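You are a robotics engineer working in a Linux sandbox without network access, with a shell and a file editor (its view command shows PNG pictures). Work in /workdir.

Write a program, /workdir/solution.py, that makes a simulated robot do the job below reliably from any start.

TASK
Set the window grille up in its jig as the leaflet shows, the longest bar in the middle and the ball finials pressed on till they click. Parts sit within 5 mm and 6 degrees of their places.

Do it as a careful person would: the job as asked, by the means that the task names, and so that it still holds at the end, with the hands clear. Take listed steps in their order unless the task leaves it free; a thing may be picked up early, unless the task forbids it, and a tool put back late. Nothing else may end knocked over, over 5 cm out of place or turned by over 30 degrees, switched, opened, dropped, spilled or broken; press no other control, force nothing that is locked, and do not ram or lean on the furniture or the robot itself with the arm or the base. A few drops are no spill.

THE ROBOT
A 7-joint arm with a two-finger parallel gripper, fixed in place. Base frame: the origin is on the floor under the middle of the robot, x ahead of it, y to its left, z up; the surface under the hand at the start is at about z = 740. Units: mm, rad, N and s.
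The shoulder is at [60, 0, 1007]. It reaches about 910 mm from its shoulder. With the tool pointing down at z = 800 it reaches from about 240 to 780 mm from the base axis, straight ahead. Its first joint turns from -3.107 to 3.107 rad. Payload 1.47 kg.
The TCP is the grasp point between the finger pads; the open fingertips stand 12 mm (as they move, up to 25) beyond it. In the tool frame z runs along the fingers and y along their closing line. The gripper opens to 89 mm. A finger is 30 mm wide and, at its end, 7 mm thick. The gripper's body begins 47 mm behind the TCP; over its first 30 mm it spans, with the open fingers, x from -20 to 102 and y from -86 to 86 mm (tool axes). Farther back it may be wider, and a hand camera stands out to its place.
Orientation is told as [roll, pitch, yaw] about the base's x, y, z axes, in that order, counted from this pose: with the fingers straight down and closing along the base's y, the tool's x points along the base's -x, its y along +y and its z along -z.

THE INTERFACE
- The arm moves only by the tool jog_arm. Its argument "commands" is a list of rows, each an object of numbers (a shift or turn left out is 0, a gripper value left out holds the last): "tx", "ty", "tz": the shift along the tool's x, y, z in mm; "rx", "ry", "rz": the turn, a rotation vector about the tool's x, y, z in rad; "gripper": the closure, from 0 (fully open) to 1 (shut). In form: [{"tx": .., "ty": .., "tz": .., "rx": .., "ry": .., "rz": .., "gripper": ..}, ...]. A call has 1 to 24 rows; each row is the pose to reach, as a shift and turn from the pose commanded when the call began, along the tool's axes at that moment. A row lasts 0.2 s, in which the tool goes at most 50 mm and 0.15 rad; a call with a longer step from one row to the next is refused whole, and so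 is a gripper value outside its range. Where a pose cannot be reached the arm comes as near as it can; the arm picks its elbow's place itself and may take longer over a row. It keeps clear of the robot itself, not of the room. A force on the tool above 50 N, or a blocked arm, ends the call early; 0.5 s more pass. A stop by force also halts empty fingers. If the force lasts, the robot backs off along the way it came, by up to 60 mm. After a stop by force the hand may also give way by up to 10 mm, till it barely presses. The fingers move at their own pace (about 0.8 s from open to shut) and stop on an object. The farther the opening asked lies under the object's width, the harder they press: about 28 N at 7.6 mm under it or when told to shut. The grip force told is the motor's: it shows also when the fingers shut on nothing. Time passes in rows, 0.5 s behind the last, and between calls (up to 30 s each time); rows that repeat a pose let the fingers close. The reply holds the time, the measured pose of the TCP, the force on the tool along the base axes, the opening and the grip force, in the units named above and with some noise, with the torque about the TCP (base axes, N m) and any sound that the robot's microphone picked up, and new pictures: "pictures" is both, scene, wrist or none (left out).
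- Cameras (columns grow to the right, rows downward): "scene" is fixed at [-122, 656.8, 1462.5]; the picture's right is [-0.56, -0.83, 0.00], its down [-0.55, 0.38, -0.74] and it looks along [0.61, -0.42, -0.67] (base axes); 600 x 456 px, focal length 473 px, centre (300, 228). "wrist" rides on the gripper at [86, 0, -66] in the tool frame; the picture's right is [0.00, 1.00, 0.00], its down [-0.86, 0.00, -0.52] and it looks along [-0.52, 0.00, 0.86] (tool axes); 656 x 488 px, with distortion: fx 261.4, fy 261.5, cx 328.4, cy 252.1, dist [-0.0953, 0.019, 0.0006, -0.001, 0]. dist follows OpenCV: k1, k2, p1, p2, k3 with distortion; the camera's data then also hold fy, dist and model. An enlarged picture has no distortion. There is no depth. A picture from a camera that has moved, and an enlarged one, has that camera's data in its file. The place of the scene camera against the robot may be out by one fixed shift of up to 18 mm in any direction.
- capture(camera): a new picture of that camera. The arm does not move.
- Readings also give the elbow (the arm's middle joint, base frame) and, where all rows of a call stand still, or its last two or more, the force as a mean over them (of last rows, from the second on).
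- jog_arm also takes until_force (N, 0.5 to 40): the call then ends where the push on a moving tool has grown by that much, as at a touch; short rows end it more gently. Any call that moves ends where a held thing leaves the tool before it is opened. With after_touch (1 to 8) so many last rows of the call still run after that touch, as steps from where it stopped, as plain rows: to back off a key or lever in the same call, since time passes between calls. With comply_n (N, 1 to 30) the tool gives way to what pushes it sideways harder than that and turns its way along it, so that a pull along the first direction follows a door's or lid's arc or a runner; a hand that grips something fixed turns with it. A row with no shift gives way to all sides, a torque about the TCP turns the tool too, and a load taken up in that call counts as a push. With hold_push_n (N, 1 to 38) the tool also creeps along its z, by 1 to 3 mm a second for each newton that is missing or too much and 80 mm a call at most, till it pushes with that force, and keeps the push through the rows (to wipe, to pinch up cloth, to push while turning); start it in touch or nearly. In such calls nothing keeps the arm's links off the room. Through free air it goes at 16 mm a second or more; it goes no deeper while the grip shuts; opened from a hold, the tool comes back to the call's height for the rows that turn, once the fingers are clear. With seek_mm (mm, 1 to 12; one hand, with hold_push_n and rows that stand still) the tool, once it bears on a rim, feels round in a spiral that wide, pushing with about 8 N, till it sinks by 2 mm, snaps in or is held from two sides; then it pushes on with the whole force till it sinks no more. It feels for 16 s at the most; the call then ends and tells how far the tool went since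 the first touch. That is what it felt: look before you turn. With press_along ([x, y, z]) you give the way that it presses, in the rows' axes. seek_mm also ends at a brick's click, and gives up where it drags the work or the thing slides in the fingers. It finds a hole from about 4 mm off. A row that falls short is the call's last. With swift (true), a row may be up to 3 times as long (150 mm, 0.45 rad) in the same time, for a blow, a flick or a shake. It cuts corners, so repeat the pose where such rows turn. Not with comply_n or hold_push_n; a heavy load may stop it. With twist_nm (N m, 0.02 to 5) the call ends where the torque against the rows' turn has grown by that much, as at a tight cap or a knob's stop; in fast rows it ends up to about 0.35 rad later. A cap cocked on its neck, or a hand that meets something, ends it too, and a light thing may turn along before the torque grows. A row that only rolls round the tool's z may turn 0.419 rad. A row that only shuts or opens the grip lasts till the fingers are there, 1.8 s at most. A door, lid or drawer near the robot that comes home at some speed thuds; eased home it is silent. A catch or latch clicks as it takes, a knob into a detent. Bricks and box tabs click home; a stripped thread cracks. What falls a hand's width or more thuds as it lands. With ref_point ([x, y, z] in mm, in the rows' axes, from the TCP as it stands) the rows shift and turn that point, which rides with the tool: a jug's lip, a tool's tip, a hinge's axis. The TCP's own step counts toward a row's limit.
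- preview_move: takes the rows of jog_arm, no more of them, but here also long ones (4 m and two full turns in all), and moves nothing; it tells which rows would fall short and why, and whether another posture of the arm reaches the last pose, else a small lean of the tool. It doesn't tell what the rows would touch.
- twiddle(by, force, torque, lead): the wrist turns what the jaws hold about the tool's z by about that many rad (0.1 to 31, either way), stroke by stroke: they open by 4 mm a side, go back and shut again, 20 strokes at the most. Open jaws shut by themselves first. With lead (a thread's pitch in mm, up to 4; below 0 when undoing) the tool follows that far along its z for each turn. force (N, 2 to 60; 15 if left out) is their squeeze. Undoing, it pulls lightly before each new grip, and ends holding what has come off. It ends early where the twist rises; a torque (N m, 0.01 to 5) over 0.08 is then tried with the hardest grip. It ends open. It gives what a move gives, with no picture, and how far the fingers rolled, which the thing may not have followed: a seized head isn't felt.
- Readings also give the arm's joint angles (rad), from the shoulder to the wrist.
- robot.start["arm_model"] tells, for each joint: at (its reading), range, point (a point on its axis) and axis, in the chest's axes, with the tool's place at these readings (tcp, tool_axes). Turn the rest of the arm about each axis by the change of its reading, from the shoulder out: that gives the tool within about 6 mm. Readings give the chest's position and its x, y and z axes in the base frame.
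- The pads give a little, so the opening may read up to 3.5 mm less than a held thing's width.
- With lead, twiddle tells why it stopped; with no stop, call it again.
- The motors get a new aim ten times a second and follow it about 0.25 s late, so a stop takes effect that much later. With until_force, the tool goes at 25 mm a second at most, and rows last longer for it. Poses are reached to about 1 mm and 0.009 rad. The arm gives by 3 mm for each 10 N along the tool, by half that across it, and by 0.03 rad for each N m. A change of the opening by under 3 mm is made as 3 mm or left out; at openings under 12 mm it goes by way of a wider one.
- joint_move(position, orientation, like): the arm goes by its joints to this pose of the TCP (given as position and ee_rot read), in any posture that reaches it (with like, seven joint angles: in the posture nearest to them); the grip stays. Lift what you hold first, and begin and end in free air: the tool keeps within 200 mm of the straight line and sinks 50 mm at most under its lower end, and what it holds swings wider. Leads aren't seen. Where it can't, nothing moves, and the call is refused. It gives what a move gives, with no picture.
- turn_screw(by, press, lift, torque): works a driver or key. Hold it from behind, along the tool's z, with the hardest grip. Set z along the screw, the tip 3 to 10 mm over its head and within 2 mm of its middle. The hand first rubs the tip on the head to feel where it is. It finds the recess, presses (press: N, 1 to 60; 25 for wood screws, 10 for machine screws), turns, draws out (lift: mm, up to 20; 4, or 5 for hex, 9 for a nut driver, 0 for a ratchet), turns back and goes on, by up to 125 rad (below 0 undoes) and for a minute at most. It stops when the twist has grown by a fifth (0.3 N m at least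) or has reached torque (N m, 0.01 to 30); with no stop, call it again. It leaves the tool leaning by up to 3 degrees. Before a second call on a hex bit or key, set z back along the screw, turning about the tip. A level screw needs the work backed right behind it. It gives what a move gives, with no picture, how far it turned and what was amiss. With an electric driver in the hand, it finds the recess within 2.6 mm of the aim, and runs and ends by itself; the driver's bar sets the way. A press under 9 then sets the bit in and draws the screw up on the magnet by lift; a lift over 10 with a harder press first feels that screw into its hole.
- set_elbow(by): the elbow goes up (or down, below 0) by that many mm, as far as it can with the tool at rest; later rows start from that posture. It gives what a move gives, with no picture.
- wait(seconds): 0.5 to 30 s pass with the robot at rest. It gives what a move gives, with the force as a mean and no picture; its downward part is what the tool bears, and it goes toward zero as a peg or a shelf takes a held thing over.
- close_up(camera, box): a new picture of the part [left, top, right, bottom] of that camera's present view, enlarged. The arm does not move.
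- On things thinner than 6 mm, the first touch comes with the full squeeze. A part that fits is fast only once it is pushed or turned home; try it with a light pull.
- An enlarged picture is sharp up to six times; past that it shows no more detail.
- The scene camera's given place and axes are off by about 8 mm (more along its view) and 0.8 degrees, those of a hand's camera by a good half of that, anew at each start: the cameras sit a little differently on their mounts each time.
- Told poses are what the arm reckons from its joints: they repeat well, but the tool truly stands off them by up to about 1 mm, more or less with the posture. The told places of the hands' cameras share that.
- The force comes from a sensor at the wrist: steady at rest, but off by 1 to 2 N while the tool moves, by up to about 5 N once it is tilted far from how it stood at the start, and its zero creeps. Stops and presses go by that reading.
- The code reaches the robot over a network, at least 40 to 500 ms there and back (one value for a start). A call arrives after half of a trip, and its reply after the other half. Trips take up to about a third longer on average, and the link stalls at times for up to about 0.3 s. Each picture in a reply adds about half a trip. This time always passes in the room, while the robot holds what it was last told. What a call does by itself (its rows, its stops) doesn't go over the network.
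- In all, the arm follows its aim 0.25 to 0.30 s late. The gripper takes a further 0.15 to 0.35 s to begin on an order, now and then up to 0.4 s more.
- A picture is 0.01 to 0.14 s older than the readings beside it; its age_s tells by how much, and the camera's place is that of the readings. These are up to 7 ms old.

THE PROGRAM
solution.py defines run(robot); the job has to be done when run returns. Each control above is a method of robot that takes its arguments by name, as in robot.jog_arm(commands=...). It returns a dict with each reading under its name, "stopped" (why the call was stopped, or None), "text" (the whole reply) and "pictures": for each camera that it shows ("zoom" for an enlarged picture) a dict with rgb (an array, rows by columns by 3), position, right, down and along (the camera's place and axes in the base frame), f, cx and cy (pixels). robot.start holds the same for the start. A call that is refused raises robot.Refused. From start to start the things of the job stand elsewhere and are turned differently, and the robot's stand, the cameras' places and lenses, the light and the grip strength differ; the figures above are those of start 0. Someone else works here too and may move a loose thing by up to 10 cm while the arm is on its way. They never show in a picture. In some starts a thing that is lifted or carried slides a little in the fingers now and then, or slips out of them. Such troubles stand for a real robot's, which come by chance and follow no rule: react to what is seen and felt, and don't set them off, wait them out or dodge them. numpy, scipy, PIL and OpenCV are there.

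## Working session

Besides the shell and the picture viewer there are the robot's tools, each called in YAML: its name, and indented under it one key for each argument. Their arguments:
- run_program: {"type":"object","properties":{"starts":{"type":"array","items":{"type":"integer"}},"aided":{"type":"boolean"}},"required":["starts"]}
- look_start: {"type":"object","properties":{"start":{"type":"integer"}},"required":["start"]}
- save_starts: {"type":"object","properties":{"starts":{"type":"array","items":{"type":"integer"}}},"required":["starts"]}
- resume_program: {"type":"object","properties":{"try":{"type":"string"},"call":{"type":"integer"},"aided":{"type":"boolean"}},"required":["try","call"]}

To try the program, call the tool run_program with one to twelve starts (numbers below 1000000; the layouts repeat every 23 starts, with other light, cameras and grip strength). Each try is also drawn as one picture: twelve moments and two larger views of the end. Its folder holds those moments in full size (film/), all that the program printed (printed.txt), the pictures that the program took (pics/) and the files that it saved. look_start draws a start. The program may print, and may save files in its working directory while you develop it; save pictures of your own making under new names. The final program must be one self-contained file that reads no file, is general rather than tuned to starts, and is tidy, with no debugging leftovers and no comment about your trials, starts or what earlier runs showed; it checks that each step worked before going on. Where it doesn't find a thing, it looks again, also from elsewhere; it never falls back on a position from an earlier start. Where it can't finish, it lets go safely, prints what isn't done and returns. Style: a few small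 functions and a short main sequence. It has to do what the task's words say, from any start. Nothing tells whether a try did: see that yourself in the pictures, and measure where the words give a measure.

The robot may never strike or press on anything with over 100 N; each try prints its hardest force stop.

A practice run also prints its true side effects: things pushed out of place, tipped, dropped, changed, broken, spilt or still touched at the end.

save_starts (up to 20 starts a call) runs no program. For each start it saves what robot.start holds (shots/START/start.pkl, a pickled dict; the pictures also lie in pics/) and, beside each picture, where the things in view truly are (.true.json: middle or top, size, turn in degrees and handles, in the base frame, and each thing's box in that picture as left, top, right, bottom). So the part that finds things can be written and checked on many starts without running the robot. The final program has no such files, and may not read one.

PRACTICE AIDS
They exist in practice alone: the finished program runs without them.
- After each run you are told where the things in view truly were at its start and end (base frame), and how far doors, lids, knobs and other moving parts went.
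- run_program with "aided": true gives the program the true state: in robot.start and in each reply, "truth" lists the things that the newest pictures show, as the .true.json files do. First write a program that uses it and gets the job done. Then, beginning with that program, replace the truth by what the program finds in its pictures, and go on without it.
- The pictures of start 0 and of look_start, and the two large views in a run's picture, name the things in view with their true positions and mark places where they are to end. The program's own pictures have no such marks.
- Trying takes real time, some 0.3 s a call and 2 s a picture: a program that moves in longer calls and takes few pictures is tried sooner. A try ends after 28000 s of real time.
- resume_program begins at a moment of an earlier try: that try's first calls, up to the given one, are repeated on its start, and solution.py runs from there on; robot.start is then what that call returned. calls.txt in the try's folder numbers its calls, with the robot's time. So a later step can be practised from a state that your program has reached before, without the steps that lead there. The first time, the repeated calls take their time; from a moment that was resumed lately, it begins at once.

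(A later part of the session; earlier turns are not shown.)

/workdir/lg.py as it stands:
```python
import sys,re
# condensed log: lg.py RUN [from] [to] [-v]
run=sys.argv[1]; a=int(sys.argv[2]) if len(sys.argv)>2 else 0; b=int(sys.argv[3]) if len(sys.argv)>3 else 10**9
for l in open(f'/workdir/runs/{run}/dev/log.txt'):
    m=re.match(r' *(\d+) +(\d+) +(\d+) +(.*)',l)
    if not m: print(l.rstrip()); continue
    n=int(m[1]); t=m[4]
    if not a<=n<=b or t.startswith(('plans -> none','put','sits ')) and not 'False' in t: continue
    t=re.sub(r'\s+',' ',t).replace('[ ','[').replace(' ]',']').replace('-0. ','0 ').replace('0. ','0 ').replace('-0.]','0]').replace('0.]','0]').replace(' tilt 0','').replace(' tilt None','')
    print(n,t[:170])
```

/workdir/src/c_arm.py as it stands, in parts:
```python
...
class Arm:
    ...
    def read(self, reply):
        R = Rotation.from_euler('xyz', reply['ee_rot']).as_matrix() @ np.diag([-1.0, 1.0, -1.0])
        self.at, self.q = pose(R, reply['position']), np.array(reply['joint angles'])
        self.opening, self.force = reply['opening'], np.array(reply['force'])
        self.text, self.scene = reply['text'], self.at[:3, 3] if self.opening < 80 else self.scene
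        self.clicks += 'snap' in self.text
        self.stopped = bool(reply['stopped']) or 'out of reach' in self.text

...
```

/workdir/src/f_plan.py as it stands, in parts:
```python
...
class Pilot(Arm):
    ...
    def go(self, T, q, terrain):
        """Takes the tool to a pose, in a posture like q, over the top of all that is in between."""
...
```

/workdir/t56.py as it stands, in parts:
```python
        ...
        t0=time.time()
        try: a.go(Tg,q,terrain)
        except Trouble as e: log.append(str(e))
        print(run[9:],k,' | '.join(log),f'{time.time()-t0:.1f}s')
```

```bash
cd /workdir && python an.py 027
```

```text
## 027_start13
256 reject fit#45 medium bar m=0.50 d=[-0.  | 256 survey | 369 reject fit#60 tenon m=0.15 d=[-2.2 2.7  | 369 survey | 534 find_urgent -> [('finial', '[-90.7 -97.5 10.8]')] | 566 find_urgent -> [('finial', '[-90.7 -97.9 10.3]')] | 1295 REFUSED joint_move it found no way there; nothing moved | 1345 finial hold#236 m=69/69/70/70/71/70/68 d=[0.6 -1. 0.7] r=[-1.5 -0.2 5.9] op=22.0  | 1352 finial hold#237 m=65/64/64/65/36/26/32 d=[0.1 1.6 0.3] r=[-5.2 0.1 -3.7] op=22.0  | 1372 end 436 MB t=2792 cpu=320
## 027_start14
445 short bar hold#96 m=55/56/55/79/80/79/53 d=[-0.3 -0.1 12.3] r=[-0.2 -0.1 0.] op=9.9  | 551 long bar hold#117 m=60/59/62/75/76/75/54 d=[-1.3 -0.3 11.7] r=[0.2 0.9 -0.] op=9.9  | 711 rail hold#146 m=39/66/67/66/64/53/38 d=[0. -0.2 6.3] r=[0. 4.8 -0.] op=22.1  | 904 rail ~ jog_arm row 5: the held thing le z 833.9 F [0.1, -0.7, 0.0] op 0.0 | 904 TROUBLE in put a move was cut short | 950 survey | 1168 finial hold#229 m=67/70/70/68/67/32/31 d=[-0.4 1.1 0.8] r=[-1.9 -1.6 -4.2] op=22.3 | 1207 finial ~ jog_arm row 3: the held thing le z 838.8 F [0.5, -0.9, 0.0] op 0.0 | 1207 TROUBLE in take the hand was stopped on its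 way | 1211 survey | 1408 end 639 MB t=2330 cpu=357
## 027_start27
497 DROP medium bar way [307.6 -96.7 259.3] | 500 TROUBLE in put dropped for a test | 600 survey | 704 medium bar ~ jog_arm None out of reach, approached as far as the arm can: row 10 (row heard | 704 TROUBLE in take the hand was stopped on its way | 706 medium bar ~ jog_arm None out of reach, approached as far as the arm can: row 1 (row 1 z 11 | 708 medium bar ~ jog_arm None out of reach, approached as far as the arm can: row 1 (row 1 z 11 | 710 medium bar ~ jog_arm None out of reach, approached as far as the arm can: row 1 (row 1 z 11 | 711 medium bar ~ jog_arm None heard: thud z 1134.0 F [0.7, -1.9, 1.2] op 28.4 | 768 reject fit#143 medium bar m=0.24 d=[0.5 | 768 survey | 907 medium bar hold#157 m=46/48/45/68/75/74/56 d=[-6.5 -1.4 9.1] r=[-0.3 -0.4 0.4] op=10.0 | 908 medium bar ~ jog_arm row 7: the held thing le heard: thud z 945.4 F [0.2, -1.8, 0.7] op 0.0 | 908 TROUBLE in put the hand was stopped on its way | 1147 survey | 1237 reject fit#213 tenon m=0.15 d=[-1.4 -1. | 1237 survey | 1346 medium bar hold#220 m=61/81/81/81/68/63/46 d=[-0.3 -1. 2.9] r=[0.2 1.2 -0.3] op=10.0  | 1350 DROP medium bar way [93.2 -129.4 97.3] | 1351 medium bar ~ jog_arm None heard: thud z 837.6 F [1.0, -2.8, 2.0] op 34.4 | 1353 TROUBLE in put dropped for a test | 1433 survey | 1525 TROUBLE in take the medium bar is not where it was | 1614 reject fit#257 medium bar m=0.43 d=[-0. | 1614 survey | 1786 medium bar hold#275 m=80/81/86/86/60/63/48 d=[-4.1 0.7 2.1] r=[0.1 0.3 -0.2] op=10.0  | 1787 DROP medium bar lift [407.6 30.8 96.6] | 1788 medium bar ~ jog_arm None heard: thud z 836.7 F [0.3, -3.8, 2.6] op 34.4 | 1790 TROUBLE in put dropped for a test | 2036 survey | 2099 reject fit#327 medium bar m=0.54 d=[0.  | 2099 survey | 3100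 STOP recover | 3100 end 665 MB t=6121 cpu=1086
## 027_start34
362 find_urgent -> [('finial', '[11.6 -91.7 12.]')] | 395 find_urgent -> [('finial', '[11.3 -91.9 11.7]')] | 726 DROP sleeve way [115.9 -20. 300.7] | 727 sleeve ~ jog_arm None heard: thud, thud z 1041.1 F [0.6, 0.3, -0.1] op 45.5 | 729 TROUBLE in put dropped for a test | 776 survey | 837 reject fit#155 sleeve m=0.40 d=[-0.3 0. | 837 survey | 902 find_urgent -> [('sleeve', '[104.8 -62.7 18.2]')] | 920 DROP sleeve way [132. -6.6 244.5] | 921 sleeve ~ jog_arm None heard: thud z 983.0 F [0.1, -0.4, 0.7] op 45.5 | 923 TROUBLE in put dropped for a test | 970 survey | 1029 reject fit#172 sleeve m=0.12 d=[0. 0. 0 | 1029 survey | 1092 reject fit#175 sleeve m=0.13 d=[0.1 0.1 | 1092 survey | 1153 reject fit#178 sleeve m=0.15 d=[0.1 0.1 | 1153 survey | 1213 reject fit#181 sleeve m=0.13 d=[-0. 0.  | 1213 survey | 1275 reject fit#184 sleeve m=0.16 d=[0. -0.  | 1275 survey | 1323 survey | 1370 survey | 1560 survey | 1609 survey | 1656 survey | 1703 STOP survey | 1703 end 595 MB t=2789 cpu=475
```

```bash
cd /workdir && python lg.py 027_start27 480 920 | grep -v "^[0-9]* examine -> True" | cut -c1-150 | head -120
```

```text
486 fit#102 medium bar m=0.84 d=[-1.5 0.4 0] r=[-0.1 -0.1 -0.1] 
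494 hold#103 m=81/82/82/81/61/59/56 d=[0 -1.9 0.1] r=[-0.4 -0.2 0] op=10.0 
494 take -> op 10.0 held [0.3 -1.7 -13.6]
496 trail 1 rows 1.0s off 1.0 op 10.0
497 DROP medium bar way [307.6 -96.7 259.3]
500 TROUBLE in put dropped for a test
500 recover 
504 review 250
504 examine ring [198.9 -30.5 20.1]
520 fit#104 ring m=0.48 d=[0 0 0] r=[0 0 0] 
520 examine ring [331.3 -41.9 23.8]
535 fit#107 ring m=0.51 d=[0 0 0] r=[0 0 0] 
535 examine ring [150 80.7 24.8]
547 fit#110 ring m=0.39 d=[0 0 -0.1] r=[0 0.1 -0.1] 
547 examine long bar [418.5 -96.4 243.1]
561 fit#113 long bar m=0.67 d=[0 0 0] r=[0 0 0] 
561 fit#116 tenon m=0.40 d=[0 0.2 -0.1] r=[0 0 0] 
561 examine medium bar [370.9 -95.5 219.3]
569 fit#117 medium bar m=0.63 d=[0 0 0] r=[0 0 -0.1] 
569 fit#120 tenon m=0.43 d=[-0.2 0 0.2] r=[0 0 0] 
569 examine sleeve [153. -229.3 28.4]
584 fit#121 sleeve m=0.42 d=[0 0 0] r=[0 -0.1 0] 
584 examine sleeve [84.4 -89.9 28.3]
600 fit#124 sleeve m=0.40 d=[0 0 0] r=[0 0 0] 
600 survey 
652 best -> medium bar [602. 220 865.]
652 examine medium bar [269.7 -92.6 36.2]
662 lookalike medium bar [0.58, 0.45, 0.29, 0.32, 0.27, 0.38]
662 fit#127 medium bar m=0.58 d=[0 0 -0.1] r=[0 0 0] 
677 fit#130 tenon m=0.36 d=[-0.4 -1.2 3.] r=[0 0 0] 
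690 fit#131 tenon m=0.49 d=[0.2 1.9 -0.5] r=[0 0 0] 
690 find_urgent -> []
690 plans -> 14 best 5.2 held [0 0 -13.6]
690 take medium bar [377.3 -96.4 202.3] yaw -0 tilt -2
698 fit#132 medium bar m=0.64 d=[-2.1 -3.4 0.6] r=[0.6 -0.2 0] 
704 ~ jog_arm None out of reach, approached as far as the arm can: row 10 (row heard: thud z 1126.9 F [0.5, -1.7, -0.5] op 10.0
704 TROUBLE in take the hand was stopped on its way
704 recover 
706 ~ jog_arm None out of reach, approached as far as the arm can: row 1 (row 1 z 1129.6 F [0.7, -1.9, -0.4] op 10.0
708 ~ jog_arm None out of reach, approached as far as the arm can: row 1 (row 1 z 1131.8 F [0.7, -1.9, -0.6] op 10.0
710 ~ jog_arm None out of reach, approached as far as the arm can: row 1 (row 1 z 1133.9 F [0.7, -1.9, -0.4] op 10.0
711 ~ jog_arm None heard: thud z 1134.0 F [0.7, -1.9, 1.2] op 28.4
711 review 250
711 examine ring [200.4 -29.9 23.3]
726 fit#133 ring m=0.45 d=[0 0 0] r=[0 0 0] 
726 examine ring [331.2 -42.1 23.5]
741 fit#136 ring m=0.51 d=[0 0 0] r=[0 0 0] 
741 examine long bar [418.9 -95.8 244.8]
754 fit#139 long bar m=0.70 d=[0 0 0] r=[0 0 0] 
754 fit#142 tenon m=0.53 d=[-0.1 0.1 0] r=[0 0 0] 
754 examine medium bar [375.1 -94.2 223.6]
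768 search moved medium bar [10.9 14.8 2.6] [8.7 5.7 2.4]
768 fit#143 medium bar m=0.24 d=[0.5 0.8 -0.4] r=[-0.3 0.1 -0.1] 
768 examine -> False
768 survey 
825 best -> medium bar [610 299. 888.] medium bar [600 144. 792.]
825 examine medium bar [421.7 -101.6 248.7]
836 fit#146 medium bar m=0.69 d=[0 0 0] r=[0 -0.1 -0.3] 
846 fit#149 tenon m=0.55 d=[-1.9 0.8 -4.4] r=[0 0 0] 
861 fit#150 tenon m=0.26 d=[-0.6 -0.1 -4.6] r=[0 0 0] 
861 examine medium bar [141.5 -86.6 52.2]
870 search moved medium bar [-3.2 -1.8 10.3] [0.7 0.1 -0.6]
870 lookalike medium bar [0.51, 0.38, 0.4, 0.28, 0.28, 0.32]
870 fit#151 medium bar m=0.51 d=[0 0 0] r=[0 0 0] 
884 fit#154 tenon m=0.35 d=[2.7 -0.3 -2.8] r=[0 0 0] 
894 fit#155 tenon m=0.23 d=[-0.5 3.7 -2.] r=[0 0 0] 
894 find_urgent -> []
894 plans -> 14 best 1.7 held [-55.5 0 -14.8]
894 take medium bar [190.9 -87.5 86.4] yaw -2 tilt 39
900 fit#156 medium bar m=0.61 d=[0 -1.6 0.1] r=[-0.3 0 0.2] 
907 hold#157 m=46/48/45/68/75/74/56 d=[-6.5 -1.4 9.1] r=[-0.3 -0.4 0.4] op=10.0 
907 take -> op 10.0 held [-62.3 -1.5 -5.9]
908 ~ jog_arm row 7: the held thing le heard: thud z 945.4 F [0.2, -1.8, 0.7] op 0.0
908 TROUBLE in put the hand was stopped on its way
908 recover 
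912 review inf
912 examine finial [-288.4 206.8 11.5]
```

View /workdir/runs/027_start27/film.png

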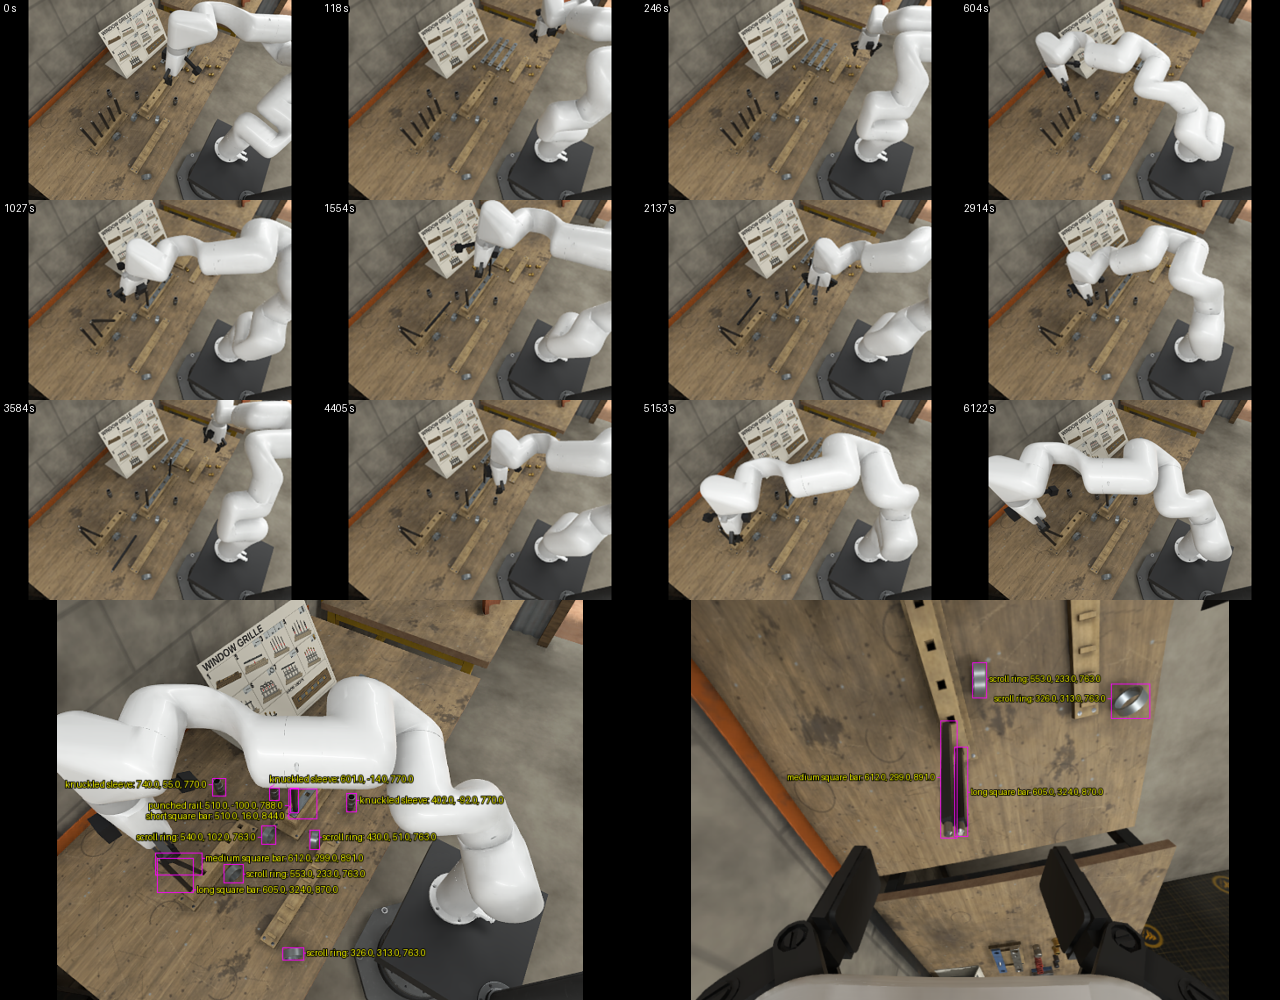

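```bash
cd /workdir && python lg.py 027_start27 1140 2200 | grep -v "examine ring\|examine sleeve\|examine finial\|examine rail\|fit#[0-9]* ring\|fit#[0-9]* sleeve\|fit#[0-9]* finial\|fit#[0-9]* rail\|lookalike finial\|examine -> True" | cut -c1-130 | head -130
```

```text
1147 fit#208 tenon m=0.36 d=[-0.2 0.9 -2.3] r=[0 0 0] 
1147 survey 
1199 best -> medium bar [685. 127. 742.]
1199 examine medium bar [123.8 -178.4 3.1]
1209 search moved medium bar [0.1 0.1 0] [0 -0.2 8.3]
1209 lookalike medium bar [0.45, 0.37, 0.29, 0.26, 0.27, 0.42]
1209 fit#209 medium bar m=0.45 d=[0 0 0] r=[0 0 0] 
1221 fit#212 tenon m=0.29 d=[0.4 -0.7 0.8] r=[0 0 0] 
1237 fit#213 tenon m=0.15 d=[-1.4 -1.1 1.3] r=[0 0 0] 
1237 examine -> False
1237 survey 
1290 best -> medium bar [684. 126. 744.]
1290 examine medium bar [123.5 -178.1 4.2]
1300 search moved medium bar [0.8 0 0] [0 0 9.6]
1300 lookalike medium bar [0.49, 0.37, 0.3, 0.28, 0.31, 0.41]
1300 fit#214 medium bar m=0.49 d=[0 0 0] r=[0 0.1 0] 
1312 fit#217 tenon m=0.31 d=[0.7 -0.8 1.] r=[0 0 0] 
1328 fit#218 tenon m=0.17 d=[-1.3 1.6 1.3] r=[0 0 0] 
1328 find_urgent -> []
1328 plans -> 11 best 3.0 held [-58.9 0 -5.6]
1328 take medium bar [176.4 -174.4 31.5] yaw 2 tilt 29
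1338 fit#219 medium bar m=0.55 d=[-0.8 -1.5 0.3] r=[-0.2 0.2 0] 
1346 hold#220 m=61/81/81/81/68/63/46 d=[-0.3 -1. 2.9] r=[0.2 1.2 -0.3] op=10.0 
1346 take -> op 10.0 held [-60.1 -1. -1.6]
1349 trail 25 rows 6.7s off 0.5 op 10.0
1350 DROP medium bar way [93.2 -129.4 97.3]
1351 ~ jog_arm None heard: thud z 837.6 F [1.0, -2.8, 2.0] op 34.4
1353 TROUBLE in put dropped for a test
1353 recover 
1357 review 250
1433 survey 
1490 best -> medium bar [696. 21. 744.]
1490 examine medium bar [99.8 -287.5 4.]
1501 search moved medium bar [9.6 -2. -0.2] [0 0.1 -0.1]
1501 lookalike medium bar [0.62, 0.27, 0.27, 0.33, 0.33, 0.36]
1501 fit#236 medium bar m=0.62 d=[0 0 0] r=[0 0 0] 
1507 fit#239 tenon m=0.22 d=[1. 0.7 -1.5] r=[0 0 0] 
1519 fit#240 tenon m=0.33 d=[-0.4 -0.8 -2.4] r=[0 0 0] 
1519 find_urgent -> []
1519 plans -> 236 best 1.1 held [-50.2 0 -23.8]
1519 plans -> 12 best 2.9 held [-57.3 0 33.]
1519 take medium bar [127.6 -146.4 27.3] yaw -102 tilt -10
1525 fit#241 medium bar m=0.16 d=[-0.1 2.2 0.1] r=[0 0.1 0.2] 
1525 TROUBLE in take the medium bar is not where it was
1525 recover 
1528 review 250
1600 examine medium bar [140.3 -85.4 4.]
1614 search moved medium bar [0 -10.1 5.4] [0 0 -14.9]
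1614 lookalike medium bar [0.43, 0.26, 0.27, 0.18, 0.23, 0.24]
1614 fit#257 medium bar m=0.43 d=[0 0 0] r=[0 0 0] 
1614 examine -> False
1614 survey 
1665 best -> medium bar [743. -9. 745.]
1665 examine medium bar [112.9 -133.1 7.]
1675 lookalike medium bar [0.6, 0.32, 0.37, 0.34, 0.28, 0.26]
1675 fit#260 medium bar m=0.60 d=[0 0 0] r=[-0.1 0 0] 
1687 fit#263 tenon m=0.36 d=[-0.5 -0.7 -2.7] r=[0 0 0] 
1696 fit#264 tenon m=0.19 d=[0.8 0.3 1.9] r=[0 0 0] 
1696 find_urgent -> []
1696 plans -> 235 best 1.4 held [-55.5 0 -14.8]
1696 plans -> 17 best 2.4 held [-60.9 0 12.2]
1696 take medium bar [99.5 -190.6 27.1] yaw -102 tilt 10
1701 fit#265 medium bar m=0.66 d=[-0.1 1.6 0.1] r=[0 0 -0.1] 
1709 hold#266 m=78/79/79/80/66/63/50 d=[0 -0.8 0.1] r=[0 0 0.1] op=10.0 
1709 take -> op 10.0 held [-60.8 -0.5 13.]
1712 trail 26 rows 7.0s off 0.6 op 10.0
1713 trail 2 rows 2.0s off 1.0 op 10.0
1714 loaded swing 0.10 op 10.0
1718 hold#267 m=86/86/86/86/84/60/48 d=[0.1 0.3 0.2] r=[0 0.1 0] op=10.0 
1721 hold#268 m=84/84/84/83/81/58/46 d=[0 0 0.1] r=[0 0.1 0] op=10.0 
1723 lower [405.8 29.5 28.4] yaw 180 tilt 10
1724 lower -> True [405.6 29.3 28.] F [0.5 -3.8 1.7]
1727 examine medium bar [463.4 29.1 5.]
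1740 lookalike medium bar [0.72, 0.49, 0.34, 0.31, 0.36, 0.4]
1740 fit#269 medium bar m=0.72 d=[0 0 0] r=[0 0 0] 
1757 fit#272 tenon m=0.41 d=[0.8 0.6 2.8] r=[0 0 0] 
1773 fit#273 tenon m=0.18 d=[0.5 -2.6 1.8] r=[0 0 0] 
1773 plans -> 13 best 2.6 held [-58.9 0 -5.6]
1773 take medium bar [407.6 29. 31.8] yaw -180 tilt 30
1778 fit#274 medium bar m=0.60 d=[-0.3 -0.3 -0.5] r=[-0.2 0 -0.1] 
1786 hold#275 m=80/81/86/86/60/63/48 d=[-4.1 0.7 2.1] r=[0.1 0.3 -0.2] op=10.0 
1786 take -> op 10.0 held [-62.6 0.2 -3.4]
1787 DROP medium bar lift [407.6 30.8 96.6]
1788 ~ jog_arm None heard: thud z 836.7 F [0.3, -3.8, 2.6] op 34.4
1790 TROUBLE in put dropped for a test
1790 recover 
1794 review inf
1941 search moved ring [0.4 0.7 -1.1] [0.5 0.5 12.2]
1941 examine long bar [425.2 -95. 245.6]
1955 fit#309 long bar m=0.68 d=[0 0 0] r=[0 0 0] 
1955 fit#312 tenon m=0.46 d=[-0.1 0.1 -0.1] r=[0 0 0] 
1999 examine medium bar [420.9 -102.1 249.]
2011 fit#322 medium bar m=0.63 d=[0 0 0] r=[0 0 0] 
2022 fit#325 tenon m=0.56 d=[-1.9 1.3 -4.6] r=[0 0 0] 
2036 fit#326 tenon m=0.36 d=[-0.4 0.3 -4.9] r=[0 0 0] 
2036 survey 
2089 best -> medium bar [474. 273. 746.]
2089 examine medium bar [270.2 32.9 4.4]
2099 search moved medium bar [-1. -6.3 4.2] [1.5 0.5 1.5]
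2099 lookalike medium bar [0.54, 0.49, 0.34, 0.29, 0.23, 0.26]
2099 fit#327 medium bar m=0.54 d=[0 0 0] r=[0 0 0] 
2099 examine -> False
2099 survey 
2150 best -> medium bar [476. 274. 744.]
2150 examine medium bar [477.8 34.9 4.3]
2161 lookalike medium bar [0.71, 0.51, 0.35, 0.31, 0.34, 0.37]
2161 fit#330 medium bar m=0.71 d=[0 0 0] r=[0 -0.1 0] 
2175 fit#333 tenon m=0.38 d=[0.2 -0.2 0.1] r=[0 0 0] 
2191 fit#334 tenon m=0.18 d=[0.1 -2.8 1.5] r=[0 0 0] 
2191 find_urgent -> []
2191 plans -> 13 best 2.1 held [-58.9 0 -5.6]
2191 take medium bar [422.6 32.3 29.6] yaw -179 tilt 30
2196 fit#335 medium bar m=0.73 d=[0.2 1.4 -0.1] r=[0.2 0 -0.1] 
```

```bash
cd /workdir && grep -h "trail\|loaded swing" runs/027_start13/dev/log.txt | awk '{$2="";$3="";print}' | tr '\n' ';' | cut -c1-2500; echo; python lg.py 027_start13 245 375 | grep -v "finial\|ring\|examine -> True" | cut -c1-140
```

```text
549   trail 21 rows 5.2s off 0.4 op 22.0;550   loaded swing 0.06 op 22.0;583   trail 40 rows 10.0s off 0.6 op 22.0;584   loaded swing 0.41 op 22.0;630   trail 28 rows 7.6s off 0.2 op 9.9;631   loaded swing 0.40 op 9.9;663   trail 23 rows 5.6s off 0.8 op 9.9;664   loaded swing 0.06 op 9.9;698   trail 29 rows 7.8s off 0.4 op 9.9;699   loaded swing 0.35 op 9.9;735   trail 27 rows 7.4s off 0.6 op 9.9;736   loaded swing 0.23 op 9.9;769   trail 25 rows 7.0s off 0.4 op 9.9;770   loaded swing 0.26 op 9.9;802   trail 22 rows 5.5s off 0.8 op 20.9;803   loaded swing 0.29 op 20.9;844   trail 79 rows 19.9s off 0.3 op 20.9;845   loaded swing 0.22 op 20.9;881   trail 13 rows 3.6s off 0.6 op 21.6;882   loaded swing 0.05 op 21.6;926   trail 43 rows 10.7s off 0.5 op 22.0;927   loaded swing 0.26 op 22.0;962   trail 42 rows 10.5s off 0.8 op 16.1;963   loaded swing 0.48 op 16.1;1000   trail 42 rows 10.7s off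 0.3 op 16.1;1001   loaded swing 0.53 op 16.1;1038   trail 36 rows 9.2s off 0.7 op 16.1;1039   loaded swing 0.10 op 16.1;1079   trail 35 rows 9.0s off 0.3 op 16.1;1080   loaded swing 0.10 op 16.1;1132   trail 19 rows 4.9s off 0.6 op 22.0;1133   loaded swing 0.08 op 22.0;1171   trail 66 rows 16.2s off 0.6 op 22.0;1172   loaded swing 0.87 op 22.0;1215   loaded swing 2.25 op 22.0;1256   trail 35 rows 9.0s off 0.5 op 22.0;1257   loaded swing 0.06 op 22.0;1305   loaded swing 2.41 op 22.0;1306   loaded swing 0.44 op 22.0;1348   trail 44 rows 10.8s off 0.8 op 22.0;1349   loaded swing 0.44 op 22.0;

256 fit#45 medium bar m=0.50 d=[0 0 -0.2] r=[0 0 0.2] 
256 examine -> False
256 survey 
309 best -> medium bar [605. 174. 856.]
309 examine medium bar [325.5 -95.8 218.4]
319 fit#48 medium bar m=0.75 d=[0 0 0] r=[0 0 0.1] 
319 fit#51 tenon m=0.66 d=[0 0 0] r=[0 0 0] 
319 examine short bar [277.6 -95.5 194.3]
331 fit#52 short bar m=0.74 d=[0 0 0] r=[0 0 0] 
331 fit#55 tenon m=0.58 d=[0 -0.1 0.1] r=[0 0 0] 
331 examine short bar [-256.6 9.5 12.8]
343 search moved short bar [5.6 22.9 10.5] [-0.1 0.4 -177.9]
343 lookalike short bar [0.54, 0.5, 0.38, 0.19, 0.36, 0.4]
343 fit#56 short bar m=0.52 d=[0 -0.2 0] r=[0 0 0] 
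356 fit#59 tenon m=0.00 d=[-3.1 -1. -0.3] r=[0 0 0] 
369 fit#60 tenon m=0.15 d=[-2.2 2.7 -0.1] r=[0 0 0] 
369 examine -> False
369 survey 
```

```bash
cd /workdir && cat > t57.py <<'EOF'
# natural slip-outs: time since take ended / where
import re,glob
for run in sorted(glob.glob('/workdir/runs/02[1-9]*')+glob.glob('/workdir/runs/0[3-9]*')):
    try: L=open(run+'/dev/log.txt').read().split('\n')
    except: continue
    t0=None; kind=''; tk=None
    for i,l in enumerate(L):
        m=re.match(r' *(\d+) +(\d+) +(\d+) +(.*)',l)
        if not m: continue
        t=re.sub(r'\s+',' ',m[4])
        if t.startswith('take') and '->' not in t: kind=t[5:].split(' [')[0]; tk=None
        if t.startswith('take ->'): tk=(int(m[1]),int(m[2]))
        if 'held thing' in t or 'slipped out' in t or 'not seen in the fingers' in t:
            print(run.split('/')[-1],m[1],kind,'in take' if tk is None else f'+{int(m[1])-tk[0]} calls +{int(m[2])-tk[1]} s',t[:90])
EOF
python t57.py
```

```text
022_start1 395 finial +1 calls +2 s ~ joint_move the held thing left the z 834.7 F [0.0, 0.3, -0.4] op 0.0
022_start1 1001 ring +1 calls +3 s ~ joint_move the held thing left the z 907.0 F [1.6, 4.5, 5.5] op 35.3
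022_start1 1076 ring +1 calls +3 s ~ jog_arm row 6: the held thing le heard: thud z 929.0 F [-0.4, 0.2, 0.3] op 7.3
022_start1 1172 ring +17 calls +27 s ~ joint_move the held thing left the z 940.0 F [-0.6, 0.2, 0.4] op 0.0
022_start8 418 finial +5 calls +9 s ~ jog_arm row 5: the held thing le z 829.4 F [-0.1, 0.9, -1.0] op 0.0
022_start8 943 ring +1 calls +2 s ~ jog_arm row 6: the held thing le heard: thud z 967.0 F [-0.1, 1.2, -0.3] op 0.0
022_start8 1139 finial in take ~ jog_arm row 3: the held thing le z 837.4 F [0.1, 0.6, 0.4] op 0.0
022_start8 1303 finial in take ~ jog_arm row 3: the held thing le z 837.7 F [-0.4, 0.3, 0.4] op 0.0
024_start1 393 finial +1 calls +4 s ~ joint_move the held thing left the z 835.1 F [0.0, 0.4, -0.2] op 0.0
024_start1 1012 ring +4 calls +11 s ~ jog_arm row 12: the held thing l heard: thud z 844.3 F [-0.4, 0.3, 0.2] op 21.3
024_start9 780 ring in take ~ jog_arm row 3: the held thing le z 864.4 F [-0.5, -0.6, -0.2] op 0.0
024_start9 940 ring +1 calls +3 s ~ jog_arm row 6: the held thing le heard: thud z 956.6 F [-0.7, -0.9, 0.3] op 0.0
025_start13 630 sleeve +2 calls +6 s ~ joint_move the held thing left the heard: thud z 1030.4 F [-1.0, -4.4, -1.9] op 0.0
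025_start14 456 short bar +1 calls +2 s ~ joint_move the held thing left the heard: thud z 993.8 F [0.1, 0.4, -0.2] op 0.0
025_start16 780 rail +1 calls +3 s ~ joint_move the held thing left the z 880.1 F [0.1, -1.7, 0.8] op 0.0
025_start16 925 ring in take ~ jog_arm row 3: the held thing le z 862.7 F [0.1, -1.3, 1.9] op 0.0
025_start16 1474 finial in take TROUBLE in take the finial has slipped out
027_start14 904 rail +2 calls +4 s ~ jog_arm row 5: the held thing le z 833.9 F [0.1, -0.7, 0.0] op 0.0
027_start14 1207 finial in take ~ jog_arm row 3: the held thing le z 838.8 F [0.5, -0.9, 0.0] op 0.0
027_start27 908 medium bar +1 calls +3 s ~ jog_arm row 7: the held thing le heard: thud z 945.4 F [0.2, -1.8, 0.7] op 0.0
```

```bash
cd /workdir && python - <<'EOF'
s=open('t56.py').read()
s=s.replace("        try: a.go(Tg,q,terrain)","        q0=a.q\n        try: a.go(Tg,q,terrain)").replace("        print(run[9:],k,","        if not any('skim' in x for x in log): print(q0,q,run[9:],k,")
open('t56.py','w').write(s)
EOF
export OMP_NUM_THREADS=1; (timeout 560 python t56.py 025_start15 027_start13 024_start10 024_start11 > v/a.txt 2>&1 &  timeout 560 python t56.py 025_start16 024_start9 027_start14 024_start4 > v/b.txt 2>&1; wait); cat v/a.txt v/b.txt
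```

```text
[ 0.43  0.85  0.17  1.75 -1.   -0.66  0.42] [ 0.27 -0.    0.01  2.71 -2.11  0.87  2.73] 15 sleeve swing 1.46 0.1s
[-0.29  0.25 -0.03  2.75  0.62 -0.7  -0.1 ] [ 0.24  0.48 -0.01  1.36 -0.17  1.87 -0.3 ] 15 finial swing 2.47 0.1s
[-0.93  0.66  0.07  2.    0.46 -0.41 -0.34] [ 0.02  0.49 -0.01  1.4  -0.14  1.82 -0.25] 13 finial swing 2.36 0.1s
[ 0.24  0.   -1.12  2.91 -1.15 -0.56  0.36] [ 0.09  0.44 -0.02  1.49 -0.47  1.81 -0.68] 13 finial swing 0.50 | swing 2.32 0.4s
[ 0.61  0.69 -0.08  1.54 -0.88  1.37 -0.91] [-0.56  0.55 -0.11  2.19 -1.22 -0.81 -2.65] 16 sleeve swing 2.22 0.1s
[-1.17  0.58  0.04  2.16 -0.53 -0.48  0.24] [-0.71  0.72  0.04  1.1   0.51  1.58  1.09] 16 finial swing 2.18 0.1s
[ 0.4   0.84  0.15  1.33  1.03  1.01 -1.94] [-0.11  0.16 -0.25  2.85 -0.71 -0.87  0.15] 9 sleeve swing 3.73 0.1s
[ 0.89  0.35  0.04  2.67 -0.13 -0.75  0.  ] [-0.06  0.69 -0.    1.25 -0.04  1.89 -0.06] 4 medium bar swing 2.60 | swing 0.62 0.9s
```

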